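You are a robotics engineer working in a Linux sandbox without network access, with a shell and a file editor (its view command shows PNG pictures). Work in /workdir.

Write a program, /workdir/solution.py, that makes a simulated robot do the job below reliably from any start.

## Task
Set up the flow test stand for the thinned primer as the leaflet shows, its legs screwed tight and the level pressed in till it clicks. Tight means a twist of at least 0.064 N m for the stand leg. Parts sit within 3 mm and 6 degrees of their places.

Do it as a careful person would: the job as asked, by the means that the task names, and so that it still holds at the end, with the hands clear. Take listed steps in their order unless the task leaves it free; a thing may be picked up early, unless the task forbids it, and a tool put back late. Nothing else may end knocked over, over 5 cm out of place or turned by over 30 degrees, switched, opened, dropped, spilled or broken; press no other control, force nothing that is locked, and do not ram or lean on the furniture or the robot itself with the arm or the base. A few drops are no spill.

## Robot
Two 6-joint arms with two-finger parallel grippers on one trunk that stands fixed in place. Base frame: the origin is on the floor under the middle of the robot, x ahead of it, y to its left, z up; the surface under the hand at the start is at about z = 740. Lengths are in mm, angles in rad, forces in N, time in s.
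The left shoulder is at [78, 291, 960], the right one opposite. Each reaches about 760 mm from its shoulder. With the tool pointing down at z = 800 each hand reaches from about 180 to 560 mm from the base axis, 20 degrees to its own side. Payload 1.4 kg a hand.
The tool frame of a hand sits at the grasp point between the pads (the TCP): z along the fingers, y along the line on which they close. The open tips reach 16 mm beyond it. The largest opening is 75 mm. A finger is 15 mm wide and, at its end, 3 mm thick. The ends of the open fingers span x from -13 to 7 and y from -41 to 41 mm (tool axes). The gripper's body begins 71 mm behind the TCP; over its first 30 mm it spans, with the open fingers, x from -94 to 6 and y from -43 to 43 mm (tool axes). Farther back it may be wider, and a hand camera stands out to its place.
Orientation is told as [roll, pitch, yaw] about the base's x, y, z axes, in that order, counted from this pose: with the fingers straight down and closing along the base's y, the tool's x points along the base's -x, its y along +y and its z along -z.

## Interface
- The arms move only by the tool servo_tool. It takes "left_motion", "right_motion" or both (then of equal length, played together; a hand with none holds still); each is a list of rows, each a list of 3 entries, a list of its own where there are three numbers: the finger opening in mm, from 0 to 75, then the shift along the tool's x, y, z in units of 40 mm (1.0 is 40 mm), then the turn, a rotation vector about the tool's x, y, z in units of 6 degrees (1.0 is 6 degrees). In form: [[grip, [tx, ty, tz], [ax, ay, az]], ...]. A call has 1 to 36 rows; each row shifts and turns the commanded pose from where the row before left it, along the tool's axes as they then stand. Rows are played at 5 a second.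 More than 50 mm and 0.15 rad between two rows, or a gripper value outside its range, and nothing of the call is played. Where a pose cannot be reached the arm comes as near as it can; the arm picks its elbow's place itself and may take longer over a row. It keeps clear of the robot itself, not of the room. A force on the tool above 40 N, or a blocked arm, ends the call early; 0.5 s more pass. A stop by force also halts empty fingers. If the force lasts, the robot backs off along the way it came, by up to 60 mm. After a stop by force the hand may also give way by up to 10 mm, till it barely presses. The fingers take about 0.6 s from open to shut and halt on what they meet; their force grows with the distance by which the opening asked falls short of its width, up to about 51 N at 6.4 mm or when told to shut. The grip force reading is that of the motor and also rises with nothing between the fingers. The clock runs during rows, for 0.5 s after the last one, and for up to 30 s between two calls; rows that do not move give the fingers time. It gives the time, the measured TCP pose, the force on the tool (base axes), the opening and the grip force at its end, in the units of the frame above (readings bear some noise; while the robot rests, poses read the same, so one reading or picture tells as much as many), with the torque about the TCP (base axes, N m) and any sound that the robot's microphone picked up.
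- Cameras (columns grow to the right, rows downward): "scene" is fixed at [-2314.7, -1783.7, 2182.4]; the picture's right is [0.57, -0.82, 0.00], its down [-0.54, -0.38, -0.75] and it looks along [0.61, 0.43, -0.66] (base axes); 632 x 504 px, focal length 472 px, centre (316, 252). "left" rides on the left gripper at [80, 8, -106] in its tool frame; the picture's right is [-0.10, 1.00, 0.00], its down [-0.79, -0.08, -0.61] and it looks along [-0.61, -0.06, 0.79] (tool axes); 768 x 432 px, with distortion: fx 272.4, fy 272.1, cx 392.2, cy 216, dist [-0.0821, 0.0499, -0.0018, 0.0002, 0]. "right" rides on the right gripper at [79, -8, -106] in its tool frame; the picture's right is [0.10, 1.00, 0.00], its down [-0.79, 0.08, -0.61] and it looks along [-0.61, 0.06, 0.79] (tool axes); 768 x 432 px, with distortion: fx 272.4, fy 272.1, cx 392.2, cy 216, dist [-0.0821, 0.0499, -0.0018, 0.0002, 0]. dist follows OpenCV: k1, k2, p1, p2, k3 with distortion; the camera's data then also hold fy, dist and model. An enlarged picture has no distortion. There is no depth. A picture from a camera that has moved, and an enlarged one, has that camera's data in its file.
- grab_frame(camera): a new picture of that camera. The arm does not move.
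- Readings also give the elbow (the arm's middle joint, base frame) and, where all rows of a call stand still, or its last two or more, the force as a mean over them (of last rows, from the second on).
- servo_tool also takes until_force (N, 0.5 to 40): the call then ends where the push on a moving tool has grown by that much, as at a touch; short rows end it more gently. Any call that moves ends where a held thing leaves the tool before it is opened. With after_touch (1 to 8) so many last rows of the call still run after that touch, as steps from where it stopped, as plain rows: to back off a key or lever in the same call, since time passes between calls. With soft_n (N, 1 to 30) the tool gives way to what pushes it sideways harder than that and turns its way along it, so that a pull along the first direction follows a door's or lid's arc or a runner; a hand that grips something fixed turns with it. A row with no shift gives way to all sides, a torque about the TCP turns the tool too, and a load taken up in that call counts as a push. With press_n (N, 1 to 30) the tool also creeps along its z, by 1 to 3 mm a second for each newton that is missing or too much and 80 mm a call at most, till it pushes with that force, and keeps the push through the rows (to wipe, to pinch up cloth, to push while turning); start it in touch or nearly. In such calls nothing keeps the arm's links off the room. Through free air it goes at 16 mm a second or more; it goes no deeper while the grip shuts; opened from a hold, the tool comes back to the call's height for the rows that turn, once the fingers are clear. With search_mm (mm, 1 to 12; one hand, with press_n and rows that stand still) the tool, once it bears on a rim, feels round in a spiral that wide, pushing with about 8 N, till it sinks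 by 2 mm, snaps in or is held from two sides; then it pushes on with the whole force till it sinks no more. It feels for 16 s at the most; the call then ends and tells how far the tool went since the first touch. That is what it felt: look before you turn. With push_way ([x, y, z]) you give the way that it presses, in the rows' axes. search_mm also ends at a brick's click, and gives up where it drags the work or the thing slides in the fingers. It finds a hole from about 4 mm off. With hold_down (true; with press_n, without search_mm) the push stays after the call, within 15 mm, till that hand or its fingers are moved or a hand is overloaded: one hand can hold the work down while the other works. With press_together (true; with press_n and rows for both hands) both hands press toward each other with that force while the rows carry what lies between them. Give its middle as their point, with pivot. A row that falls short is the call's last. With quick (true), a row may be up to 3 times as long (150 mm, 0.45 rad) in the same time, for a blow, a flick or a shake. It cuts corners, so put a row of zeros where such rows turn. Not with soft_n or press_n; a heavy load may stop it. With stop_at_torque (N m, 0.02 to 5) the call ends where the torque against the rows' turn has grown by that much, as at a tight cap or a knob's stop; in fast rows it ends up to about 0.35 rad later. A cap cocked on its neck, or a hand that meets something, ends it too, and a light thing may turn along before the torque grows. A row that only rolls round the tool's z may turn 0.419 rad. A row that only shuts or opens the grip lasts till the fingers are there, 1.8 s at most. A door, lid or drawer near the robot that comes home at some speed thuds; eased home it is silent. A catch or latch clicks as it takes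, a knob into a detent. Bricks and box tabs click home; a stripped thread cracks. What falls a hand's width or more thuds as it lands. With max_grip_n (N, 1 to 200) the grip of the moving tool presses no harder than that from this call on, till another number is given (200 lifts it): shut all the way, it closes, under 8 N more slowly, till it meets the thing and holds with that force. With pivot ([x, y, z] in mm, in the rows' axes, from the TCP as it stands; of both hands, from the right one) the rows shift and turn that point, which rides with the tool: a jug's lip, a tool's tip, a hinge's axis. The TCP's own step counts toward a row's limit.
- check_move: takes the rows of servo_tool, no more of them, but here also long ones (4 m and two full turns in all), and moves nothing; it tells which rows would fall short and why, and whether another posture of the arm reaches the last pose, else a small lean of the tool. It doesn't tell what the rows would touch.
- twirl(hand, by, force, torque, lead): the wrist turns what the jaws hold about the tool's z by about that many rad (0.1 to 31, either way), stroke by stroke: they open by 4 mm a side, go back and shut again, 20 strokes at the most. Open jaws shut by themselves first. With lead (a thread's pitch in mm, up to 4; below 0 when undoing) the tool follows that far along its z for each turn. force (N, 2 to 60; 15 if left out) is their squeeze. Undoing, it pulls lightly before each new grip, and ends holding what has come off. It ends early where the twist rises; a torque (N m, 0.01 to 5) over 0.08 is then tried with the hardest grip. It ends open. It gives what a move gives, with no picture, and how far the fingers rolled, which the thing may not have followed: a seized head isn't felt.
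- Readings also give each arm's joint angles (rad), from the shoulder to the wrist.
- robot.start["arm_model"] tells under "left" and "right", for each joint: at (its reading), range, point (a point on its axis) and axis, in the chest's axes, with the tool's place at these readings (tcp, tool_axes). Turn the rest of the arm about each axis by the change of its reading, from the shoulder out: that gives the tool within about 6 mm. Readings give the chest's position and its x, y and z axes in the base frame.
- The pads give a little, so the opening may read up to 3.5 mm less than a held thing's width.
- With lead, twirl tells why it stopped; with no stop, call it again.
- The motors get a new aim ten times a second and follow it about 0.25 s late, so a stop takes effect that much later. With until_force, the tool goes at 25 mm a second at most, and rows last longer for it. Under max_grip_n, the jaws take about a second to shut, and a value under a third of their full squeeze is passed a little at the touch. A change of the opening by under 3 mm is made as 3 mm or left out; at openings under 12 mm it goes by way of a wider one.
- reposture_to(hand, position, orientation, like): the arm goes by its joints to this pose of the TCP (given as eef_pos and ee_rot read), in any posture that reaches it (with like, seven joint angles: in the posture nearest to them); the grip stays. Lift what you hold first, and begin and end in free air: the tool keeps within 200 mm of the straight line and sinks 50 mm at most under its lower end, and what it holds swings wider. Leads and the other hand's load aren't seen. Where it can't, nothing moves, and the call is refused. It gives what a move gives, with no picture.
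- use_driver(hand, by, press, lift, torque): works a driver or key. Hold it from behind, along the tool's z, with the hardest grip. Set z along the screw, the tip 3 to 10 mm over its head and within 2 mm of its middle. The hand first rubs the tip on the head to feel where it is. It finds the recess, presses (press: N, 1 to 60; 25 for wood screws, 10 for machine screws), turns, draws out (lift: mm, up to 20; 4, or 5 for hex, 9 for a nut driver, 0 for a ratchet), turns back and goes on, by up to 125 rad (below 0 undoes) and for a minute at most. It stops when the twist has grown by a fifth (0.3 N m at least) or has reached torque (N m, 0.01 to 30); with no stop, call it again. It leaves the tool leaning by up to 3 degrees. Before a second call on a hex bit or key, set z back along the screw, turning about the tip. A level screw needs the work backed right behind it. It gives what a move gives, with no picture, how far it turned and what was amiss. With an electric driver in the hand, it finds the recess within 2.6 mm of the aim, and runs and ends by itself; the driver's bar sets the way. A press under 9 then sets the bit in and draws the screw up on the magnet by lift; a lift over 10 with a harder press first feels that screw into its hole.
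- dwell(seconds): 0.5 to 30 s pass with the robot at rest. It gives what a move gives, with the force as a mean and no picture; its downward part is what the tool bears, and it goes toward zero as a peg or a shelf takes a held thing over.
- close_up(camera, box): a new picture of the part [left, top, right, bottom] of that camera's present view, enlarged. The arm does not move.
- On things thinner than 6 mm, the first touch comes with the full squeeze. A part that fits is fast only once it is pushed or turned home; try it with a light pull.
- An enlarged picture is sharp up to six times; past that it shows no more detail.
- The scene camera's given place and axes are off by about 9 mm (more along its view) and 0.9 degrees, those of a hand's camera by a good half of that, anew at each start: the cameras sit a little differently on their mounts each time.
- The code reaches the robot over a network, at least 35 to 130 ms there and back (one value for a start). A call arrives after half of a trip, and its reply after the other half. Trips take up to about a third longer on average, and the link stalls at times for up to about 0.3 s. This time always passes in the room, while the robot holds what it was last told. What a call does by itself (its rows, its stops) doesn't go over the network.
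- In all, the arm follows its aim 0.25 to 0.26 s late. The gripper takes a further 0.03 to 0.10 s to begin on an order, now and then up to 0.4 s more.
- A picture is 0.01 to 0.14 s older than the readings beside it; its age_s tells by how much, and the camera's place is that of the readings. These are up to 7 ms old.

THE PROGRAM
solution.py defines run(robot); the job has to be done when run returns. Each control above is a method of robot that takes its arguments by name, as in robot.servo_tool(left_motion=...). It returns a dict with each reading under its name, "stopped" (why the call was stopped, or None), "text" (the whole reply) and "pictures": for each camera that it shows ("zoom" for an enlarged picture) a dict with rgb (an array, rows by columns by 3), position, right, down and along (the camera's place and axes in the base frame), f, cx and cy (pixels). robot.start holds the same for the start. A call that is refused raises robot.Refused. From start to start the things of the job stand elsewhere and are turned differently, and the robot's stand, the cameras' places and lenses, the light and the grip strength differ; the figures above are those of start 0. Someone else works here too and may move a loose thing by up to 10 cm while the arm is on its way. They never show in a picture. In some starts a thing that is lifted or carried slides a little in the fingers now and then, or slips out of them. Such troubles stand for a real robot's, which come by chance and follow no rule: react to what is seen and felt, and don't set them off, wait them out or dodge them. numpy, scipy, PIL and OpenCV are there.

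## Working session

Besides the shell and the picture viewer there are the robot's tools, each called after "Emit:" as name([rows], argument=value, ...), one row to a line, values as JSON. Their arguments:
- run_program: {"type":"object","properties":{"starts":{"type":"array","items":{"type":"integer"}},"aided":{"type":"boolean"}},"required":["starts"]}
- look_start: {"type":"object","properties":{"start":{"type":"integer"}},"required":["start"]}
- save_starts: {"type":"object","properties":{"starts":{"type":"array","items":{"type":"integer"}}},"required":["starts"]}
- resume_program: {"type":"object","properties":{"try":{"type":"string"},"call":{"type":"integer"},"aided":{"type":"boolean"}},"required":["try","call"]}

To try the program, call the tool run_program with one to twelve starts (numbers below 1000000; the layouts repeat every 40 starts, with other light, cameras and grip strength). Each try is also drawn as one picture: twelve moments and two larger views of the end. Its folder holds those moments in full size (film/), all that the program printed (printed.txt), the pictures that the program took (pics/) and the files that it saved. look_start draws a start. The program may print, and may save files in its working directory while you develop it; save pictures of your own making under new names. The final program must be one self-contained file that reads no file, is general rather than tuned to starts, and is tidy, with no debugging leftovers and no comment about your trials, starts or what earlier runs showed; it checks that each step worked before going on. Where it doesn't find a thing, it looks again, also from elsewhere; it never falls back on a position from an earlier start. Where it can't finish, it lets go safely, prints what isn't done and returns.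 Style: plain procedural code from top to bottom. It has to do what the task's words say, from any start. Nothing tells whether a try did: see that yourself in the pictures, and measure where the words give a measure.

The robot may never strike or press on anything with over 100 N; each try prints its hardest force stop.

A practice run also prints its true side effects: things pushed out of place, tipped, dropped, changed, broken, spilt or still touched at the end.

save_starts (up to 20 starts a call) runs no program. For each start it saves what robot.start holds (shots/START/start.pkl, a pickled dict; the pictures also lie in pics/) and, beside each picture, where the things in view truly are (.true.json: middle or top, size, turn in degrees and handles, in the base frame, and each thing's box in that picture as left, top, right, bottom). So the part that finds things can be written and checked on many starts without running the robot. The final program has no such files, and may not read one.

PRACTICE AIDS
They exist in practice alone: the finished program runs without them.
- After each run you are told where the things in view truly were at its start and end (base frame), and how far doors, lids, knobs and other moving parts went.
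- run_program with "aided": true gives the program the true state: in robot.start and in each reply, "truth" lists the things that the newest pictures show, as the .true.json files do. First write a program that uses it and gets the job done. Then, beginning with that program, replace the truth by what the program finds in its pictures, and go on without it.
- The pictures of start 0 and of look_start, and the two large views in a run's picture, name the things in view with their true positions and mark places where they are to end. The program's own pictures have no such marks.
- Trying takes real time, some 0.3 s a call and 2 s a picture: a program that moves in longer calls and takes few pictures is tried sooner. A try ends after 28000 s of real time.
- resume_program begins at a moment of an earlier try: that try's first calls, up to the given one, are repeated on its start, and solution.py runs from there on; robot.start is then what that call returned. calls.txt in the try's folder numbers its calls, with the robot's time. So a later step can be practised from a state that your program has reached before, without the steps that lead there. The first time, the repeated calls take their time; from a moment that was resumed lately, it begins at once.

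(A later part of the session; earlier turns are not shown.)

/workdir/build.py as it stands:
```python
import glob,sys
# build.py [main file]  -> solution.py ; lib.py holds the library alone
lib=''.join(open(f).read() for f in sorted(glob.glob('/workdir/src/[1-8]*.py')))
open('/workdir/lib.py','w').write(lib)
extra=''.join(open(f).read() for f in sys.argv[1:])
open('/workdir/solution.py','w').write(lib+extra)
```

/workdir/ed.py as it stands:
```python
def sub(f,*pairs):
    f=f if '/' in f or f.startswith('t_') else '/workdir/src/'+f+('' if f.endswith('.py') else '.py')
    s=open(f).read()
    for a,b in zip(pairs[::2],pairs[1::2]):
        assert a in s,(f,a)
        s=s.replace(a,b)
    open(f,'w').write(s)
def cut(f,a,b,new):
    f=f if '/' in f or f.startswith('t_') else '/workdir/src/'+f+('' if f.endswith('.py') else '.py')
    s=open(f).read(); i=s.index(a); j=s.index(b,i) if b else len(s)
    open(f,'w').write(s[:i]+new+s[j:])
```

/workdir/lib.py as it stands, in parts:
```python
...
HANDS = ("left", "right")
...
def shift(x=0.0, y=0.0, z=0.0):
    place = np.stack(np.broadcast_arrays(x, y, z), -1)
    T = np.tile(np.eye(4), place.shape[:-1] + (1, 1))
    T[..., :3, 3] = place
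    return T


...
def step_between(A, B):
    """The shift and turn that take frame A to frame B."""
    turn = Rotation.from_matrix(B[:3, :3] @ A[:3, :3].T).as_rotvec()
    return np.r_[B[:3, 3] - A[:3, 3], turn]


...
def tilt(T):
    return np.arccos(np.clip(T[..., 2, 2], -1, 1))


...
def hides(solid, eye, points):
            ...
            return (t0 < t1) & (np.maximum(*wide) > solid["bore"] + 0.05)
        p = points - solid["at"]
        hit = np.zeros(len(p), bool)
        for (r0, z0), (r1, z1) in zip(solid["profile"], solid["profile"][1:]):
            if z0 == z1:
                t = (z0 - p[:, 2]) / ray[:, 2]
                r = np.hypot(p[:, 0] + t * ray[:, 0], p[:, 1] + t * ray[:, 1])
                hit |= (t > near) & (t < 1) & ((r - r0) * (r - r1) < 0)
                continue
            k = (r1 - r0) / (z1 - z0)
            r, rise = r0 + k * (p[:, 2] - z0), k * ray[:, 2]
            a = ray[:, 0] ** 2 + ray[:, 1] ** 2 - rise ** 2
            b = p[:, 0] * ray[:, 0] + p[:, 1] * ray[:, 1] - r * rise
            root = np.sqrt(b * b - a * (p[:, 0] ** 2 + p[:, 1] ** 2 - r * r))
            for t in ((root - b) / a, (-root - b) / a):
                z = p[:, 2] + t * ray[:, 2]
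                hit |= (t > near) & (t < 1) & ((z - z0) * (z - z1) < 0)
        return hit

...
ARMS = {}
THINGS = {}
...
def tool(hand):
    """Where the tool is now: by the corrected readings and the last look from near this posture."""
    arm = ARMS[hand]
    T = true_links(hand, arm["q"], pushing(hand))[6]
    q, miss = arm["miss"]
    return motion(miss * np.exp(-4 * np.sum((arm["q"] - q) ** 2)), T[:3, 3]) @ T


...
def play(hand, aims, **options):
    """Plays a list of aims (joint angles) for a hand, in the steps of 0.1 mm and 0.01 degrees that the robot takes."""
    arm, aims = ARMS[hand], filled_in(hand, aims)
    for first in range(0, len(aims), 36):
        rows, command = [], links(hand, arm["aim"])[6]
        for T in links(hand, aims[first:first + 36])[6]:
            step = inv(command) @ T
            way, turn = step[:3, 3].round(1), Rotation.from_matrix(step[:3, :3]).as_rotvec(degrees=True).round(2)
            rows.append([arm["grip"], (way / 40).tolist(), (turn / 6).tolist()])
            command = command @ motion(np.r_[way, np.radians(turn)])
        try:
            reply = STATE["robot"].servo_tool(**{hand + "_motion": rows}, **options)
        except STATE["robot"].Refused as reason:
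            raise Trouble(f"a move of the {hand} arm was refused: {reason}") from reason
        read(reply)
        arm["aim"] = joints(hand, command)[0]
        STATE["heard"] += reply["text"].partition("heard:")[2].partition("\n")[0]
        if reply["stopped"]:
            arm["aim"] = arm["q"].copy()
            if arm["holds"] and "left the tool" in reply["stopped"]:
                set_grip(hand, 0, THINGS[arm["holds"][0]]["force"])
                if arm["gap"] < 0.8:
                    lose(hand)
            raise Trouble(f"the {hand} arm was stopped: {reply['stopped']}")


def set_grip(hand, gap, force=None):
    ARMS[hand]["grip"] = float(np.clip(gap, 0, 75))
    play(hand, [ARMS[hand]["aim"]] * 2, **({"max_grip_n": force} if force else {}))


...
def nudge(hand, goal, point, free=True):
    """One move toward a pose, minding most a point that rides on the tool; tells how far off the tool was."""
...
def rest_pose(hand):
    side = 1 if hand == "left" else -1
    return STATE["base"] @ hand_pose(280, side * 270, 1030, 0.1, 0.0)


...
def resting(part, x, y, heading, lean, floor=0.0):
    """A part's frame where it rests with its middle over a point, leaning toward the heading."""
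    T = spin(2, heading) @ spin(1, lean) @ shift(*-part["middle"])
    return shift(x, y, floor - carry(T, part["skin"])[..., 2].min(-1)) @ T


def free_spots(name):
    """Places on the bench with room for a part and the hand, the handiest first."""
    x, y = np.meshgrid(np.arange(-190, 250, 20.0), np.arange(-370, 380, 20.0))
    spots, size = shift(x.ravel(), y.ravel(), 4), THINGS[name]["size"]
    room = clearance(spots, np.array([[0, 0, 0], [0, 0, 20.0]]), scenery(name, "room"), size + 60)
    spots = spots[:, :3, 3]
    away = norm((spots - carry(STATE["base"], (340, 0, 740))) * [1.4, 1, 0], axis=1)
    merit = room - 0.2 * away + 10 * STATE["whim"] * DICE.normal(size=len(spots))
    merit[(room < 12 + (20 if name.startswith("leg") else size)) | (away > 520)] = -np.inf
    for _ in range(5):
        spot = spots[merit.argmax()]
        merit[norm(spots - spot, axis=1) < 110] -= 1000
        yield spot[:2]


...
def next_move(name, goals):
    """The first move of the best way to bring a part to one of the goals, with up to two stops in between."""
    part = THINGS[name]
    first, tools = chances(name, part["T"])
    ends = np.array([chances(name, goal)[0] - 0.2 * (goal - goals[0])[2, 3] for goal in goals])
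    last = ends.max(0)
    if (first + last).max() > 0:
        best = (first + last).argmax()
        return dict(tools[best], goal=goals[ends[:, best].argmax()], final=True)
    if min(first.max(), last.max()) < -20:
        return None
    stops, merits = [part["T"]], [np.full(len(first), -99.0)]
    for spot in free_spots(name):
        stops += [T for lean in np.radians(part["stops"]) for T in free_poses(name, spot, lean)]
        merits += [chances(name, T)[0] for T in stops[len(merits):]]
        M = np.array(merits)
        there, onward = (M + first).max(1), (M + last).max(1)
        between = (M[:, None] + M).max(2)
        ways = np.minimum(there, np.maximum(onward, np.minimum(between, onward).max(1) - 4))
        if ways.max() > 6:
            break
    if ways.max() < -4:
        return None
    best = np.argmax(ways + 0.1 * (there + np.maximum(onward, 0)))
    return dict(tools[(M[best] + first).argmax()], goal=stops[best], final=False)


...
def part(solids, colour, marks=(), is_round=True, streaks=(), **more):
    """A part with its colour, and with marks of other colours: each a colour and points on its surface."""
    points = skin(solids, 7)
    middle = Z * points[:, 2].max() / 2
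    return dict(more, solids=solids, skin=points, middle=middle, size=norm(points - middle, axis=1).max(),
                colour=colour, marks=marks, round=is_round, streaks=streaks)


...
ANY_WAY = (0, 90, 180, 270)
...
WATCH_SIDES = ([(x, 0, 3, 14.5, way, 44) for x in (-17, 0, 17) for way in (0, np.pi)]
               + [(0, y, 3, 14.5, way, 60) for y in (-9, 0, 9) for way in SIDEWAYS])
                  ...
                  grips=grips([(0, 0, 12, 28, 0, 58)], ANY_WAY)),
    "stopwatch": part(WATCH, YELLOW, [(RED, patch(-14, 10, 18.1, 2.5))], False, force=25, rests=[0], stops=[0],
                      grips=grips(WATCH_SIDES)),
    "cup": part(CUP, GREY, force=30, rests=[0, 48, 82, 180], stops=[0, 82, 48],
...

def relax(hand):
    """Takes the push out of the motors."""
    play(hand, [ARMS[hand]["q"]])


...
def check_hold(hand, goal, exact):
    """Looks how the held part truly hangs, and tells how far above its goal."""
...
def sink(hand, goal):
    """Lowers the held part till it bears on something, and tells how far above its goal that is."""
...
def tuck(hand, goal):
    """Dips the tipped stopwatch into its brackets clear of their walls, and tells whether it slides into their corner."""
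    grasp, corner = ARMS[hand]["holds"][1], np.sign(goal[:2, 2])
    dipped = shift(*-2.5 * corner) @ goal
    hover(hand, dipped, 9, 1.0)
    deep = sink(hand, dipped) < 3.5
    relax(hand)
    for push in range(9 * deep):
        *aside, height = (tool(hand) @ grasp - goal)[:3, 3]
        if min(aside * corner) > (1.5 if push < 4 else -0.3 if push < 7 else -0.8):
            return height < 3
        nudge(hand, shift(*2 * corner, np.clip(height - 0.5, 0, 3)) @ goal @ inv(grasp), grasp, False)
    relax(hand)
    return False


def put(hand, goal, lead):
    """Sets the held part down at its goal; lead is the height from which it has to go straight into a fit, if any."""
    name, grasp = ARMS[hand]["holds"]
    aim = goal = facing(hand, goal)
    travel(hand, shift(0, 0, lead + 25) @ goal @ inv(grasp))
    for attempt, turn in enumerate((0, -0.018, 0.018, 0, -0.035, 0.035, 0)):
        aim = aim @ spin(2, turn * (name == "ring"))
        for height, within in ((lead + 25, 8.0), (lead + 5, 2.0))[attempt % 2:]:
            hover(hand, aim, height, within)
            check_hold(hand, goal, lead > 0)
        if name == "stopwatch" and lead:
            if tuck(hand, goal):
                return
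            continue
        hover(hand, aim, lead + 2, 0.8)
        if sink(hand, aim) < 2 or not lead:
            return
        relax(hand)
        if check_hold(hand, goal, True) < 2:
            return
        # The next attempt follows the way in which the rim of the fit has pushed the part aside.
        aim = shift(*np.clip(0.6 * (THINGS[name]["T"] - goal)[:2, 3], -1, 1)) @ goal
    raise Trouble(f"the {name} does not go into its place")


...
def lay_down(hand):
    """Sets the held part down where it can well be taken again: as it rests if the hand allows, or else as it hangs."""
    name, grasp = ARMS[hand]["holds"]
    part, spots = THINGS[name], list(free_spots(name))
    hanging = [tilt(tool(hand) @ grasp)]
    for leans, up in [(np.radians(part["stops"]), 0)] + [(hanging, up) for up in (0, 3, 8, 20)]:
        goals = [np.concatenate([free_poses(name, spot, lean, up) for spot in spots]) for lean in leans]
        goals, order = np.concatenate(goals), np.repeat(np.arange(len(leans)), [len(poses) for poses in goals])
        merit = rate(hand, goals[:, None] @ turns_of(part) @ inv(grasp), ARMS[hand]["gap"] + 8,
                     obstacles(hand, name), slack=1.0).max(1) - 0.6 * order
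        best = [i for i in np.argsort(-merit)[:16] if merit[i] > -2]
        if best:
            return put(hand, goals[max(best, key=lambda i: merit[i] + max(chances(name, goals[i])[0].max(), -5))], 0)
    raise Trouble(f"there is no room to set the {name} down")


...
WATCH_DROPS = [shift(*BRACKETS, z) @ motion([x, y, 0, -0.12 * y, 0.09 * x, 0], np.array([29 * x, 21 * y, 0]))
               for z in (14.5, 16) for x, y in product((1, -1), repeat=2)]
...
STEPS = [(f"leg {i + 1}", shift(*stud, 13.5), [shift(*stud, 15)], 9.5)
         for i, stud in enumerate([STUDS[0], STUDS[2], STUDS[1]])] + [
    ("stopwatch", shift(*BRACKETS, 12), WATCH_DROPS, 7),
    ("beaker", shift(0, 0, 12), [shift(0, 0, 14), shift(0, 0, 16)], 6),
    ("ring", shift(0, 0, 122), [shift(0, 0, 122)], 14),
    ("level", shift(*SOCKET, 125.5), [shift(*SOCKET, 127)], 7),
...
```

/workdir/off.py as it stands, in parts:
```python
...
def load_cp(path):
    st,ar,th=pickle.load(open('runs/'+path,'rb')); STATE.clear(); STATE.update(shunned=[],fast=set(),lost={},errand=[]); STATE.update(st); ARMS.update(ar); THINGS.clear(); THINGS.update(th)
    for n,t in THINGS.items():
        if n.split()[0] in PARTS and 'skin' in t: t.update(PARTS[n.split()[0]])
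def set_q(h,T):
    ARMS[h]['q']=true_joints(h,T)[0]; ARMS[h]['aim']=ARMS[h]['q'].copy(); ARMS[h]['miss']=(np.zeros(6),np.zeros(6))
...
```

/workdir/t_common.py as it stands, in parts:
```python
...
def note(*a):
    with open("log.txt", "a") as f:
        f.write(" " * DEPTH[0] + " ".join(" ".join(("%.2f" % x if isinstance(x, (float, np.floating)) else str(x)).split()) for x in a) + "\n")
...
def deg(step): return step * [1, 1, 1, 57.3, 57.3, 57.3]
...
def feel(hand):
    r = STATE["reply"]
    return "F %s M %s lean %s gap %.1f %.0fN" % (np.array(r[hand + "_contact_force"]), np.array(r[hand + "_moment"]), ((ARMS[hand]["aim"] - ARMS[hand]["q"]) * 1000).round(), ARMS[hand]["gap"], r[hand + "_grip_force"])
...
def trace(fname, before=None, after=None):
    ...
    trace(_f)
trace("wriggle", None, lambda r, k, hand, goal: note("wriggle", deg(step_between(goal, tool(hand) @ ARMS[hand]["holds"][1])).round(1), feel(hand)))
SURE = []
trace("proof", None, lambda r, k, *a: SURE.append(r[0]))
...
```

```bash
cd /workdir; cat > /tmp/e4.py <<'EOF'
from ed import *
cut('70_handling', '''    deep = sink(hand, dipped) < 3.5''', 'def put(hand', '''    sink(hand, dipped)
    for push in range(10):
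        *aside, height = (tool(hand) @ grasp - goal)[:3, 3]
        if height > 3.5 or max(aside * corner) > 3.5:
            break
        if push > 3 and min(aside * corner) > (-0.3 if push < 7 else -0.8):
            return sink(hand, shift(*aside, -2.5) @ goal) < 5
        nudge(hand, shift(*min(0.7 * push, 2) * corner) @ goal @ inv(grasp), grasp, False)
    return False


''')
sub('70_handling', '''                return
            continue
''', '''                return
            relax(hand)
            continue
''', 'if sink(hand, aim) < 2 or not lead:', 'if sink(hand, aim) < 2.5 or not lead:', 'if check_hold(hand, goal, True) < 2:', 'if check_hold(hand, goal, True) < 2.5:')
sub('40_driving', '''                set_grip(hand, 0, THINGS[arm["holds"][0]]["force"])
''', '''                play(hand, [arm["aim"]] * 10, max_grip_n=THINGS[arm["holds"][0]]["force"])
''')
sub('58_parts', '''False, force=25, rests=[0], stops=[0],
                      grips=grips(WATCH_SIDES)),''', '''False, force=25, rests=[0], stops=[0, 90],
                      grips=grips(WATCH_SIDES, ANY_WAY)),''')
sub('t_common.py', '''trace("wriggle", None, lambda r, k, hand, goal: note("wriggle", deg(step_between(goal, tool(hand) @ ARMS[hand]["holds"][1])).round(1), feel(hand)))
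''', '''trace("lose", lambda hand: note("lose", hand, ARMS[hand]["gap"]))
''')
EOF
python3 /tmp/e4.py; python3 build.py t_common.py t_watch.py; grep -c "does not click" runs/0[456]*/log.txt | grep -v ":0"; for d in runs/04[135]* runs/055* runs/06[12]*; do grep -B1 "SOUND snap" $d/log.txt | grep -o "bear [0-9]*" | cut -d' ' -f2; done | sort -n | uniq -c | tr '\n' ';'; python3 - <<'EOF'
from off import *
import glob
for run in ('060_start60','060_start63','060_start62'):
    f=sorted(glob.glob('runs/%s/cp_*'%run),key=lambda s:int(s.split('_')[-1][:-4]))[0]; load_cp(f[5:])
    for h in HANDS: set_q(h,rest_pose(h))
    for i,(n,place,*_) in enumerate(STEPS[:3]): THINGS[n]['T']=place
    p=THINGS['stopwatch']; print({w:len(g[0]) for w,g in p['grips'].items()})
    T0=p['T']
    for lean in (0,180):
      for hd in (0,2,4):
        p['T']=resting(p,*T0[:2,3],hd,np.radians(lean)); out=[]; t=time.time()
        for k in range(4):
            m=next_move('stopwatch',WATCH_DROPS)
            if m is None: out.append(None); break
            out.append((m['hand'][0],m['width'],'final' if m['final'] else int(np.degrees(tilt(m['goal'])))))
            if m['final']: break
            p['T']=m['goal']
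        print(run,lean,hd,out,'%.0fs'%(time.time()-t))
EOF
```

```text
     15 9;     10 13;      7 17;      8 21;      3 25;{44: 768, 60: 768}
060_start60 0 0 [('r', 44, 'final')] 2s
060_start60 0 2 [('r', 44, 'final')] 2s
060_start60 0 4 [('r', 60, 'final')] 3s
060_start60 180 0 [None] 29s
060_start60 180 2 [('r', 44, 90), ('r', 44, 'final')] 13s
060_start60 180 4 [None] 30s
{44: 768, 60: 768}
060_start63 0 0 [('r', 44, 'final')] 2s
060_start63 0 2 [('r', 44, 'final')] 2s
060_start63 0 4 [('r', 60, 'final')] 2s
060_start63 180 0 [None] 28s
060_start63 180 2 [('r', 44, 90), ('r', 44, 90), ('r', 44, 'final')] 42s
060_start63 180 4 [('r', 44, 90), ('r', 44, 'final')] 26s
{44: 768, 60: 768}
060_start62 0 0 [('r', 44, 'final')] 4s
060_start62 0 2 [('r', 44, 'final')] 4s
060_start62 0 4 [('r', 44, 0), ('r', 60, 'final')] 15s
060_start62 180 0 [('r', 44, 90), ('r', 44, 90), ('r', 44, 'final')] 45s
060_start62 180 2 [None] 30s
060_start62 180 4 [None] 31s
```

```bash
cd /workdir; cat > /tmp/e5.py <<'EOF'
from ed import *
sub('58_parts', 'stops=[0, 90],\n                      grips=grips(WATCH_SIDES, ANY_WAY)),', 'stops=[0, 90, 270],\n                      grips=grips(WATCH_SIDES, (0, 180))),')
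sub('55_planning', 'def free_spots(name):', '''def stop_tilts(part):
    """The tilts at which a part may be set down on its way; a flat one that lies right way up is kept so."""
    return np.radians(part["stops"] if part["round"] or tilt(part["T"]) > 0.7 else [0])


def free_spots(name):''', 'for lean in np.radians(part["stops"]) for T', 'for lean in stop_tilts(part) for T')
sub('70_handling', '[(np.radians(part["stops"]), 0)]', '[(stop_tilts(part), 0)]')
EOF
python3 /tmp/e5.py; python3 build.py t_common.py t_watch.py; cat > flip.py <<'EOF'
from off import *
import glob
for run in ('060_start60','060_start63','060_start62'):
    f=sorted(glob.glob('runs/%s/cp_*'%run),key=lambda s:int(s.split('_')[-1][:-4]))[0]; load_cp(f[5:])
    for h in HANDS: set_q(h,rest_pose(h))
    for i,(n,place,*_) in enumerate(STEPS[:3]): THINGS[n]['T']=place
    p=THINGS['stopwatch']
    T0=p['T']
    for lean in (180,):
      for hd in (0,1.5,3,4.5):
        p['T']=resting(p,*T0[:2,3],hd,np.radians(lean)); out=[]; t=time.time()
        for k in range(4):
            m=next_move('stopwatch',WATCH_DROPS)
            if m is None: out.append(None); break
            out.append((m['hand'][0],m['width'],'final' if m['final'] else int(np.degrees(tilt(m['goal'])))))
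            if m['final']: break
            p['T']=m['goal']
        print(run,lean,hd,out,'%.0fs'%(time.time()-t))
EOF
python3 flip.py
```

```text
060_start60 180 0 [None] 24s
060_start60 180 1.5 [('l', 44, 90), ('l', 44, 90), ('l', 44, 'final')] 32s
060_start60 180 3 [None] 27s
060_start60 180 4.5 [('r', 44, 90), ('r', 44, 'final')] 25s
060_start63 180 0 [('r', 44, 90), ('r', 44, 0), ('r', 60, 'final')] 42s
060_start63 180 1.5 [('l', 44, 90), ('l', 44, 90), ('r', 44, 'final')] 42s
060_start63 180 3 [('r', 44, 90), ('r', 44, 'final')] 28s
060_start63 180 4.5 [('r', 44, 90), ('r', 44, 'final')] 28s
060_start62 180 0 [None] 33s
060_start62 180 1.5 [('r', 44, 90), ('l', 44, 0), ('r', 44, 'final')] 52s
060_start62 180 3 [None] 32s
060_start62 180 4.5 [('r', 44, 90), ('r', 44, 90), ('r', 44, 'final')] 48s
```

```bash
cd /workdir; ls; wc -l src/*.py; cat build.py; cat t_watch.py; cat wl.sh
```

```text
arm0.pkl
arm1.pkl
armfit0.py
armfit1.py
att.py
ba.pkl
ba0.py
ba1.py
ba2.pkl
ba2.py
base.py
build.py
cal0.py
chk.py
cr.py
cr2.py
ed.py
edge.py
far.py
far2.py
fing.py
fing2.py
flip.py
fview.py
g1.py
g2.py
gal.py
gal2.py
geo.pkl
geo.py
geo2.py
geo3.py
hull.py
kin.py
lf.py
lg
lib.py
lib0.py
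ls2.py
ls3.py
ls_.py
lt.py
mont.py
obs.pkl
off.py
ov.py
pics
pl.py
pn.py
prof.py
prof2.py
rect.py
rect2.py
rf.py
runs
sheet.py
shots
showlog.py
solids.py
solution.py
sp.py
src
src_v41
src_v62
start0
stiff.py
stiff2.py
t_a.py
t_b.py
t_chk.py
t_common.py
t_creep.py
t_dall.py
t_dleg.py
t_drop.py
t_far.py
t_far2.py
t_grip.py
t_land.py
t_leg.py
t_leg2.py
t_par.py
t_press.py
t_quit.py
t_ring.py
t_round.py
t_scr.py
t_seek.py
t_survey.py
t_watch.py
tk.py
tmp_a.py
top.py
tr.sh
unw.py
v
why.py
wl.sh
  235 src/10_geometry.py
   77 src/20_drawings.py
  170 src/30_arms.py
  155 src/40_driving.py
  187 src/50_seeing.py
  260 src/55_planning.py
   53 src/58_parts.py
  220 src/60_finding.py
  333 src/70_handling.py
  161 src/72_looking.py
  207 src/80_job.py
 2058 total
import glob,sys
# build.py [main file]  -> solution.py ; lib.py holds the library alone
lib=''.join(open(f).read() for f in sorted(glob.glob('/workdir/src/[1-8]*.py')))
open('/workdir/lib.py','w').write(lib)
extra=''.join(open(f).read() for f in sys.argv[1:])
open('/workdir/solution.py','w').write(lib+extra)

class Spy:
    def __init__(self, robot): self.robot = robot; self.start = robot.start; self.Refused = robot.Refused; self.last = {}
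    def __getattr__(self, name):
        def call(**k):
            r = getattr(self.robot, name)(**k)
            if name == "close_up":
                for t in r.get("truth") or (): self.last[t["name"]] = t
            return r
        return call
def run(robot):
    spy = Spy(robot)
    wake(spy)
    find_bearings(); find_all()
    for i, (name, place, *_) in enumerate(STEPS[:3]):
        THINGS["ghost %d" % i] = dict(solids=LEG, T=shift(0, 0, -1.5) @ place)
    name, place, goals, lead = STEPS[3]
    part, done = THINGS[name], 0
    for _ in range(12):
        try:
            if near(THINGS[name], THINGS[name]["T"], place):
                done += 1
                if done == 4: break
                THINGS[name]["T"] = shift(0, 0, 1.5) @ place
                STATE["whim"] = 1.0
                park(*HANDS); move = any_grip(name); take(name, move); lay_down(move["hand"]); leave(move["hand"])
                STATE["whim"] = 0.5
            bring(name, place, goals, lead)
            t = spy.last["stopwatch"]
            note("TRUTH", t["centre"], t.get("turn", t.get("yaw")), "near" if near(THINGS[name], THINGS[name]["T"], place) else "NOT")
        except Impasse:
            break
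        except Trouble:
            free_hands(); find_all()
for d in runs/$1*; do echo "## $d"; grep -E "take.*final|tuck|TRUTH|TROUBLE|reconsider" $d/log.txt | sed -E 's/^ *//; s/ F \[.*//; s/ p-?[0-9]+ h-?[0-9]+ grip at.*//; s/take stopwatch//; s/reconsider.*/RC/; s/(\[[^]]{0,1}[-0-9. ]*)( +[-0-9.]+){3}\]$/\1]/; s/TROUBLE in [a-z]* /!/' | cut -c1-70 | tr '\n' '|' | sed 's/| right/\n right/g; s/| left/\n left/g'; echo; done
```

```bash
cd /workdir; cat src/80_job.py
```

```text
# ---------------------------------------------------------------- the job

# The stopwatch is let go tipped into a corner of its brackets, from where it falls flat.
WATCH_DROPS = [shift(*BRACKETS, z) @ motion([x, y, 0, -0.12 * y, 0.09 * x, 0], np.array([29 * x, 21 * y, 0]))
               for z in (14.5, 16) for x, y in product((1, -1), repeat=2)]

# The leaflet's steps: the part, its place, the poses in which to let it go, and how far it has to go straight down.
STEPS = [(f"leg {i + 1}", shift(*stud, 13.5), [shift(*stud, 15)], 9.5)
         for i, stud in enumerate([STUDS[0], STUDS[2], STUDS[1]])] + [
    ("stopwatch", shift(*BRACKETS, 12), WATCH_DROPS, 7),
    ("beaker", shift(0, 0, 12), [shift(0, 0, 14), shift(0, 0, 16)], 6),
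    ("ring", shift(0, 0, 122), [shift(0, 0, 122)], 14),
    ("level", shift(*SOCKET, 125.5), [shift(*SOCKET, 127)], 7),
    ("cup", shift(0, 0, 80), [shift(0, 0, 80.5), shift(0, 0, 84)], 51),
    ("sieve", shift(0, 0, 134), [shift(0, 0, 134.5)], 13)]


def fetch(name):
    """Takes a part out of the way, or out of a tight corner, to a free spot."""
    if STATE["whim"]:
        reconsider(name)
    park(*HANDS)
    move = any_grip(name)
    take(name, move)
    lay_down(move["hand"])
    leave(move["hand"])


def within_reach(name, poses, changes):
    """Whether a hand gets to the part at one of the poses, once other parts have moved to the given ones."""
    before = {key: THINGS[key]["T"] for key in changes}
    for key in changes:
        THINGS[key]["T"] = changes[key]
    merit = max(chances(name, T)[0].max() for T in poses)
    for key in changes:
        THINGS[key]["T"] = before[key]
    return merit > 1.5


def hindrance(name, goals):
    """The part that has to be fetched before this one can be brought to its goals: another one, or itself."""
    for other_name, *_ in STEPS:
        if other_name != name and not THINGS[other_name].get("placed"):
            away = {other_name: shift(0, 0, -500)}
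            if any(within_reach(name, poses, away) and not within_reach(name, poses, {})
                   for poses in ([THINGS[name]["T"]], goals)):
                return other_name
    return name


def cut_off():
    """The parts that no hand would reach once the steps before theirs are done."""
    return [name for i, (name, *_) in enumerate(STEPS)
            if i > 2 and not within_reach(name, [THINGS[name]["T"]], {step[0]: step[1] for step in STEPS[:i]})]


def bring(name, place, goals, lead):
    """Makes one move that brings a part nearer to its place."""
    park(*HANDS)
    move = next_move(name, goals)
    if move is None:
        return fetch(hindrance(name, goals))
    take(name, move)
    put(move["hand"], move["goal"], lead if move["final"] else 0)
    leave(move["hand"], place if move["final"] else None)


def fingertip_pose(hand, point):
    """The best pose for bearing down on a point with the shut fingers, and its merit."""
    poses = np.array([hand_pose(*point, pitch, heading) @ inv(FINGERTIP)
                      for pitch in np.radians(np.arange(0, 61, 5)) for heading in np.radians(np.arange(-120, 121, 10))])
    merit = rate(hand, shift(0, 0, 5) @ poses, 0, obstacles(hand))
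    frames = true_links(hand, true_joints(hand, poses)[0])
    for link in (3, 4):
        lever = np.cross((poses @ FINGERTIP - frames[link])[:, :3, 3], frames[link][:, :3, JOINT_AXES[link]])
        merit -= 0.03 * np.abs(lever[:, 2])
    merit += STATE["whim"] * DICE.normal(size=len(merit)) / 3
    return merit.max(), hand, poses[merit.argmax()]


def bear_down(hand, force):
    """Aims the motors so that the fingertips push down with that force, and outward as far as the soft wrist needs."""
    arm = ARMS[hand]
    frames = links(hand, arm["q"])
    *out, drop = (frames[6] @ FINGERTIP - frames[3])[:3, 3]
    way = np.r_[np.array(out) * max(1 - 50 / norm(out), 0) / -drop, -1]
    lean = force * way @ jacobian(frames[:6] + [frames[6] @ FINGERTIP])[:3] / STIFFNESS
    play(hand, np.linspace(arm["aim"], arm["q"] + lean + np.clip(lean, -FRICTION, FRICTION), 5)[1:])


def touch_down(hand, pose):
    """Lowers the shut fingers till they rest on something."""
    for height, within in ((14, 2.0), (5, 1.0)):
        glide(hand, shift(0, 0, height) @ pose, within, FINGERTIP)
    for _ in range(10):
        height = (tool(hand) @ FINGERTIP - pose @ FINGERTIP)[2, 3]
        if bearing(hand) > 2.5 or height < -2:
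            break
        nudge(hand, shift(0, 0, height - 2.5) @ pose, FINGERTIP, False)


def snapped():
    return "snap" in STATE["heard"] or "click" in STATE["heard"]


def press_level():
    """Bears down on the level with the fingertips, harder and harder, till it is heard to snap in."""
    park(*HANDS)
    merit, hand, pose = max((fingertip_pose(hand, (*SOCKET, 147)) for hand in HANDS), key=lambda choice: choice[0])
    if merit < -50:
        raise Trouble("no hand can press on the level")
    set_grip(hand, 0)
    travel(hand, shift(0, 0, 35) @ pose)
    inspect("level", hand, spread(1.5, 0.03), False)
    touch_down(hand, pose)
    top, force = (tool(hand) @ FINGERTIP)[2, 3], 1
    with suppress(Trouble):
        while not snapped() and force < 37 and top - (tool(hand) @ FINGERTIP)[2, 3] < 10 + 0.4 * force:
            force += 4
            bear_down(hand, force)
        for force in range(force - 5, -1, -4):
            bear_down(hand, force)
    rise(hand, 55)
    if not snapped():
        raise Trouble("the level does not click")
    STATE["fast"].add("level")
    for name, place, *_ in STEPS[5:7]:
        inspect(name, hand, spread(1.5, 0.03), False)
        THINGS[name]["placed"] = near(THINGS[name], THINGS[name]["T"], place)


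def fasten(name):
    """Screws a leg tight, or presses the level in."""
    if name != "level":
        screw_tight(name)
        THINGS[name].update(T=shift(*THINGS[name]["T"][:2, 3], PLATE_TOP), fixed=True)
    elif not snapped():
        press_level()
    STATE["fast"].add(name)


def undone():
    """The steps that are still to do."""
    def done(name):
        return THINGS.get(name, {}).get("placed") and (name in STATE["fast"] or not name.startswith(("leg", "level")))

    return [step for step in STEPS if not done(step[0])]


def review():
    """Looks the finished stand over."""
    pics = peer(np.array([0.0, -30, 70]), 125, 3)
    for name, place, *_ in STEPS[3:]:
        T, quality = fit_part(THINGS[name], pics, spread(2, 0.03), scenery(name))
        if quality > 0 and not (quality > 0.2 and near(THINGS[name], T, place)):
            raise Trouble(f"the {name} has left its place")


def advance():
    """Does the next piece of work."""
    name, place, goals, lead = undone()[0]
    part = THINGS[name]
    if part.get("placed"):
        fasten(name)
    elif near(part, part["T"], place):
        part.update(T=place, placed=True)
    elif len(undone()) == len(STEPS) and cut_off():
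        fetch(cut_off()[0])
    else:
        bring(name, place, goals, lead)
    STATE["shunned"].clear()
    if name not in [step[0] for step in undone()]:
        STATE["whim"] = 0.0


def work():
    """Takes the steps in their order; after any trouble it frees the hands and finds the parts anew."""
    setbacks, unsure = 0, "level" not in THINGS
    for _ in range(120):
        try:
            if unsure:
                find_all()
                unsure = False
            if not undone():
                return review()
            advance()
        except Trouble as trouble:
            setbacks, unsure = setbacks + (4 if isinstance(trouble, Impasse) else 1), True
            STATE["shunned"] += STATE["errand"]
            STATE["whim"] = min(STATE["whim"] + 0.3, 1.5)
            free_hands()
            if setbacks > 14:
                raise
    raise Trouble("the parts do not stay in their places")


def run(robot):
    wake(robot)
    try:
        find_bearings()
        work()
        park(*HANDS)
    except (Trouble, robot.Refused) as trouble:
        free_hands()
        print(f"Stopped, because {trouble}. Not done: {', '.join(step[0] for step in undone()) or 'nothing'}.")
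```

```bash
cd /workdir; cat src/70_handling.py; python3 build.py t_common.py t_watch.py; python3 -m pyflakes lib.py 2>/dev/null | head
```

```text
# ---------------------------------------------------------------- looking closely

def box_around(hand, points, margin):
    """The part of a hand camera's view that shows these points."""
    own = carry(inv(tool(hand) @ ARMS[hand]["lens"]), points)
    slopes = own[:, :2] / np.maximum(own[:, 2:], 10)
    r2 = np.minimum(np.sum(slopes ** 2, 1, keepdims=True), 2)
    pixels = slopes * (1 - 0.082 * r2 + 0.05 * r2 ** 2) * 272 + (392, 216)
    low, high = (np.clip(corner, 0, FULL_VIEW[2:]) for corner in (pixels.min(0) - margin, pixels.max(0) + margin))
    half = np.array([16, 9]) * np.clip(((high - low) / (32, 18)).max(), 5, 24)
    middle = np.clip((low + high) / 2, half, FULL_VIEW[2:] - half)
    return np.r_[middle - half, middle + half]


def shape(name):
    return carry(THINGS[name]["T"], THINGS[name]["skin"])


def carry_along():
    """Moves the held parts with the hands that hold them."""
    for hand, arm in ARMS.items():
        if arm["holds"]:
            THINGS[arm["holds"][0]]["T"] = tool(hand) @ arm["holds"][1]


def look(hand, points, margin=25, wide=True):
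    """Located pictures of these points and of what lies around them."""
    carry_along()
    pics = [snap(hand, box_around(hand, points, margin))] + ([snap(hand)] if wide else [])
    locate(pics)
    carry_along()
    return pics


def refit(name, pics, prior, about=None):
    """Fits a part to the pictures and tells how well it fits."""
    THINGS[name]["T"], quality = fit_part(THINGS[name], pics, prior, scenery(name), about)
    return quality


def in_sight(name, T, hand):
    """How much of a part at this pose the hand's camera sees past the other things."""
    eye = (tool(hand) @ ARMS[hand]["lens"])[:3, 3]
    return 1 - hidden(scenery(name), eye, carry(T, THINGS[name]["skin"])).mean()


def refit_held(hand, pics):
    """Finds how a part lies between the fingers, where it may have slid down."""
    name, _ = ARMS[hand]["holds"]
    part, T = THINGS[name], tool(hand)
    axes = np.kron(np.eye(2), T[:3, :3])
    prior = axes @ spread([2.5, 1, 2.5], [0.015, 0.07, 0.015]) @ axes.T
    fits = [fit_part(dict(part, T=shift(0, 0, -slide) @ part["T"]), pics, prior, scenery(name), T[:3, 3], 16)
            for slide in (0, 6, 12, 18)]
    merits = [quality * in_sight(name, pose, hand) ** 0.5 - 0.03 * (i > 0) for i, (pose, quality) in enumerate(fits)]
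    pose, quality = fits[np.argmax(merits)]
    if quality >= 0.2:
        part["T"], ARMS[hand]["holds"] = pose, (name, inv(T) @ pose)
    return quality


def inspect(name, hand, prior, settle=True):
    """Looks closely at a part that rests near the hand."""
    pics = look(hand, shape(name))
    if refit(name, pics, prior) < 0.27:
        raise Trouble(f"the {name} is not where it should be")
    if settle:
        THINGS[name]["T"] = settled(THINGS[name], THINGS[name]["T"])
        refit(name, pics, spread([1.5, 1.5, 0.1], [0.002, 0.002, 0.02]))
    return pics


# ---------------------------------------------------------------- taking and setting down

def bearing(hand):
    """The upward force on the tool."""
    return STATE["reply"][hand + "_contact_force"][2]


def relax(hand):
    """Takes the push out of the motors."""
    play(hand, [ARMS[hand]["q"]])


def let_go(hand, gap):
    relax(hand)
    carry_along()
    ARMS[hand]["holds"] = None
    set_grip(hand, gap)


def rise(hand, height):
    """Draws the hand back upward, slowly at first, as far as the arm allows."""
    start = tool(hand)
    poses = [shift(0, 0, up) @ start if ARMS[hand]["holds"] else backed(start, up) for up in np.arange(12, height, 6)]
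    poses = np.array(poses)[np.cumprod(true_joints(hand, np.array(poses))[1] > -0.01) > 0]
    for part, speed in ((poses[:1], 4.0), (poses[1:], 14.0)):
        if len(part):
            follow(hand, line(hand, part[-1]), speed)


def come_down(hand, pose):
    """Lowers the open hand to a pose from above."""
    for height, within in ((28, 2.5), (12, 1.5), (0, 1.0)):
        glide(hand, backed(pose, height), within, rounds=5)
        if bearing(hand) > 6 and (tool(hand) - pose)[2, 3] > 3.5:
            raise Trouble(f"the {hand} hand meets something on its way down")
    if norm(WEIGHTS * step_between(tool(hand), pose)) > 4.5:
        raise Trouble(f"the {hand} hand does not get to its place")


def take(name, move):
    hand, part = move["hand"], THINGS[name]
    STATE["heard"] = ""
    set_grip(hand, move["width"] + 16)
    travel(hand, backed(part["T"] @ move["grip"], 55))
    inspect(name, hand, spread([4, 4, 1], [0.02, 0.02, 0.1]))
    pose = part["T"] @ move["grip"]
    gaps = np.minimum(move["width"] + np.array([16, 12, 8, 5]), 75)
    merits = np.array([rate(hand, pose, gap, obstacles(hand), slack=3.0) for gap in gaps]) + 0.02 * gaps
    if merits.max() < -20:
        raise Trouble(f"the {name} lies otherwise than it seemed")
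    if merits.argmax():
        set_grip(hand, gaps[merits.argmax()])
    come_down(hand, pose)
    # A slanted pinch on the level is gentle, and holds it however it turns between the fingers.
    force, latitude = (10, 17) if move.get("slanted") and name == "level" else (part["force"], 3.5)
    set_grip(hand, 0, force)
    if abs(ARMS[hand]["gap"] + 1 - move["width"]) > latitude:
        raise Trouble(f"the fingers missed the {name}")
    grasp = inv(tool(hand)) @ part["T"]
    grasp[1, 3] = inv(move["grip"])[1, 3]
    ARMS[hand]["holds"] = name, grasp
    rise(hand, 55)


def facing(hand, goal):
    """The goal, turned so that the hand gets there best with the part as it lies in the fingers."""
    name, grasp = ARMS[hand]["holds"]
    goals = goal @ turns_of(THINGS[name])
    merit = rate(hand, goals @ inv(grasp), ARMS[hand]["gap"] + 8, obstacles(hand, name), slack=2.5)
    if merit.max() < -50:
        raise Trouble(f"the {name} lies badly in the fingers")
    return goals[merit.argmax()]


def check_hold(hand, goal, exact):
    """Looks how the held part truly hangs, and tells how far above its goal."""
    name, _ = ARMS[hand]["holds"]
    carry_along()
    if in_sight(name, THINGS[name]["T"], hand) > 0.45:
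        pics = look(hand, np.vstack([shape(name), carry(goal, THINGS[name]["skin"])]), 12)
        if refit_held(hand, pics) < 0.2 and exact:
            raise Trouble(f"the {name} is not to be seen between the fingers")
    return THINGS[name]["T"][2, 3] - goal[2, 3]


def hover(hand, goal, height, within):
    """Brings the held part over its goal."""
    grasp = ARMS[hand]["holds"][1]
    glide(hand, shift(0, 0, height) @ goal @ inv(grasp), within, grasp)


def sink(hand, goal):
    """Lowers the held part till it bears on something, and tells how far above its goal that is."""
    grasp = ARMS[hand]["holds"][1]
    heights = [(tool(hand) @ grasp)[2, 3] - goal[2, 3]]
    while heights[-1] > 0 and len(heights) < 60:
        nudge(hand, shift(0, 0, max(heights[-1] - 3, -1.5)) @ goal @ inv(grasp), grasp, False)
        heights.append((tool(hand) @ grasp)[2, 3] - goal[2, 3])
        patience = 2 if heights[-1] < 1.2 else 6
        if bearing(hand) > 6 or len(heights) > patience and heights[-1] > heights[-1 - patience] - 1:
            break
    return heights[-1]


def tuck(hand, goal):
    """Dips the tipped stopwatch into its brackets clear of their walls, and tells whether it slides into their corner."""
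    grasp, corner = ARMS[hand]["holds"][1], np.sign(goal[:2, 2])
    dipped = shift(*-2.5 * corner) @ goal
    hover(hand, dipped, 9, 1.0)
    sink(hand, dipped)
    for push in range(10):
        *aside, height = (tool(hand) @ grasp - goal)[:3, 3]
        if height > 3.5 or max(aside * corner) > 3.5:
            break
        if push > 3 and min(aside * corner) > (-0.3 if push < 7 else -0.8):
            return sink(hand, shift(*aside, -2.5) @ goal) < 5
        nudge(hand, shift(*min(0.7 * push, 2) * corner) @ goal @ inv(grasp), grasp, False)
    return False


def put(hand, goal, lead):
    """Sets the held part down at its goal; lead is the height from which it has to go straight into a fit, if any."""
    name, grasp = ARMS[hand]["holds"]
    aim = goal = facing(hand, goal)
    travel(hand, shift(0, 0, lead + 25) @ goal @ inv(grasp))
    for attempt, turn in enumerate((0, -0.018, 0.018, 0, -0.035, 0.035, 0)):
        aim = aim @ spin(2, turn * (name == "ring"))
        for height, within in ((lead + 25, 8.0), (lead + 5, 2.0))[attempt % 2:]:
            hover(hand, aim, height, within)
            check_hold(hand, goal, lead > 0)
        if name == "stopwatch" and lead:
            if tuck(hand, goal):
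                return
            relax(hand)
            continue
        hover(hand, aim, lead + 2, 0.8)
        if sink(hand, aim) < 2.5 or not lead:
            return
        relax(hand)
        if check_hold(hand, goal, True) < 2.5:
            return
        # The next attempt follows the way in which the rim of the fit has pushed the part aside.
        aim = shift(*np.clip(0.6 * (THINGS[name]["T"] - goal)[:2, 3], -1, 1)) @ goal
    raise Trouble(f"the {name} does not go into its place")


def leave(hand, place=None):
    """Lets go of the held part, and sees that it stays: in its place, or else as it comes to rest."""
    name, _ = ARMS[hand]["holds"]
    part = THINGS[name]
    let_go(hand, ARMS[hand]["gap"] + 9)
    rise(hand, 55)
    part["T"] = settled(part, part["T"], 0.45) if place is None else place
    inspect(name, hand, spread(2.5, 0.06), place is None)
    if place is not None and not near(part, part["T"], place, 0.6):
        reconsider(name)


def lay_down(hand):
    """Sets the held part down where it can well be taken again: as it rests if the hand allows, or else as it hangs."""
    name, grasp = ARMS[hand]["holds"]
    part, spots = THINGS[name], list(free_spots(name))
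    hanging = [tilt(tool(hand) @ grasp)]
    for leans, up in [(stop_tilts(part), 0)] + [(hanging, up) for up in (0, 3, 8, 20)]:
        goals = [np.concatenate([free_poses(name, spot, lean, up) for spot in spots]) for lean in leans]
        goals, order = np.concatenate(goals), np.repeat(np.arange(len(leans)), [len(poses) for poses in goals])
        merit = rate(hand, goals[:, None] @ turns_of(part) @ inv(grasp), ARMS[hand]["gap"] + 8,
                     obstacles(hand, name), slack=1.0).max(1) - 0.6 * order
        best = [i for i in np.argsort(-merit)[:16] if merit[i] > -2]
        if best:
            return put(hand, goals[max(best, key=lambda i: merit[i] + max(chances(name, goals[i])[0].max(), -5))], 0)
    raise Trouble(f"there is no room to set the {name} down")


def back_out(hand):
    """Draws the open hand out of a tight place, step by step the way that gives it the most room."""
    steps = np.array([motion(np.r_[6 * np.array(way), turn]) for way in product((-1, 0, 1), repeat=3)
                      for turn in np.r_[np.zeros((1, 3)), 0.04 * np.eye(3), -0.04 * np.eye(3)]])
    things, way = obstacles(hand), [tool(hand)]
    while len(way) < 25:
        tries = way[-1] @ steps
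        q, room = true_joints(hand, tries)
        least, places = leeway(hand, q, things)
        best = np.argmax(least + 3 * np.minimum(least - 2, 0) + places @ (0.6 * Z - 0.3 * way[-1][:3, 2])
                         + 200 * np.minimum(room - 0.08, 0))
        way.append(tries[best])
        if least[best] > 28:
            break
    follow(hand, line(hand, *way[1:]), 7.0)


def free_hands():
    """Lays down what the hands hold, and draws them back."""
    for hand, arm in ARMS.items():
        with suppress(Trouble):
            if arm["holds"] and arm["gap"] > 0.8:
                rise(hand, 60)
                lay_down(hand)
        with suppress(Trouble):
            if arm["holds"] or leeway(hand, arm["q"][None], obstacles(hand))[0][0] < 25:
                let_go(hand, arm["gap"] + 9)
                back_out(hand)


# ---------------------------------------------------------------- screwing a leg tight

def twist(hand, centre):
    """The torque on the tool about the upright through a point."""
    reply = STATE["reply"]
    lever = STATE["base"][:3, :3].T @ (tool(hand)[:3, 3] - centre) / 1000
    return reply[hand + "_moment"][2] + np.cross(lever, reply[hand + "_contact_force"])[2]


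def longest_stroke(name, hand):
    """The longest clockwise stroke about a leg: its merit, the hand, the tool poses, and at which to come and go."""
    G, hold = THINGS[name]["grips"][18]
    G = G[(hold == 2) & (G[:, 2, 2] < -0.6)]
    poses = shift(*THINGS[name]["T"][:3, 3]) @ spin(2, np.radians(np.arange(180, -180, -10)))[:, None] @ G
    things = scenery() + [dict(solids=CHEST, T=STATE["base"])]
    free, entry = rate(hand, poses, 32, things, (0,)) > 2.5, rate(hand, poses, 32, things)
    strokes = [(last - first + 0.1 * entry[first:last, g].max(), first, last, g)
               for g in range(len(G))
               for first, last in np.flatnonzero(np.diff(np.r_[0, free[:, g], 0])).reshape(-1, 2)]
    length, first, last, g = max(strokes, default=(0, 0, 1, 0))
    return length + 3 * STATE["whim"] * DICE.normal(), hand, poses[first:last, g], entry[first:last, g].argmax()


def screw_tight(name):
    """Turns a leg down its stud, stroke by stroke, till the fingers keep slipping on it under a firm twist."""
    _, hand, stroke, entry = max((longest_stroke(name, hand) for hand in HANDS), key=lambda choice: choice[0])
    if len(stroke) < 4:
        raise Trouble(f"there is no room to turn the {name}")
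    park(other(hand))
    set_grip(hand, 32)
    travel(hand, backed(stroke[entry], 45))
    look(hand, shape(name))
    come_down(hand, stroke[entry])
    at, turned_by, felt, firm = entry, 0, 0.0, 0.0
    while firm < 0.16 and turned_by < 1800:
        follow(hand, line(hand, *stroke[at::-1]), 38.0)
        glide(hand, stroke[0], 3.0)
        set_grip(hand, 0, 34)
        at = 0
        if abs(ARMS[hand]["gap"] - 17) > 2:
            let_go(hand, 32)
            break
        at = min(len(stroke), 5 if felt > 0.085 else 99) - 1
        follow(hand, line(hand, *(shift(0, 0, tool(hand)[2, 3] - stroke[0][2, 3] - 1) @ stroke[:at + 1])), 38.0, False)
        felt = twist(hand, THINGS[name]["T"][:3, 3])
        turned_by, firm = turned_by + 10 * at, max(firm + min(felt - 0.06, 0.1), 0)
        let_go(hand, 32)
    follow(hand, line(hand, *stroke[np.linspace(at, entry, 20).round().astype(int)]), 38.0)
    rise(hand, 55)
    if firm < 0.16:
        raise Trouble(f"the {name} does not get tight")
    probe = dict(THINGS[name], T=shift(0, 0, -1.5) @ THINGS[name]["T"])
    T, quality = fit_part(probe, look(hand, shape(name)), spread([1, 1, 2], 0.01), scenery(name))
    if quality < 0.27 or T[2, 3] > PLATE_TOP + 1.8:
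        raise Trouble(f"the {name} is not down on the plate")
```

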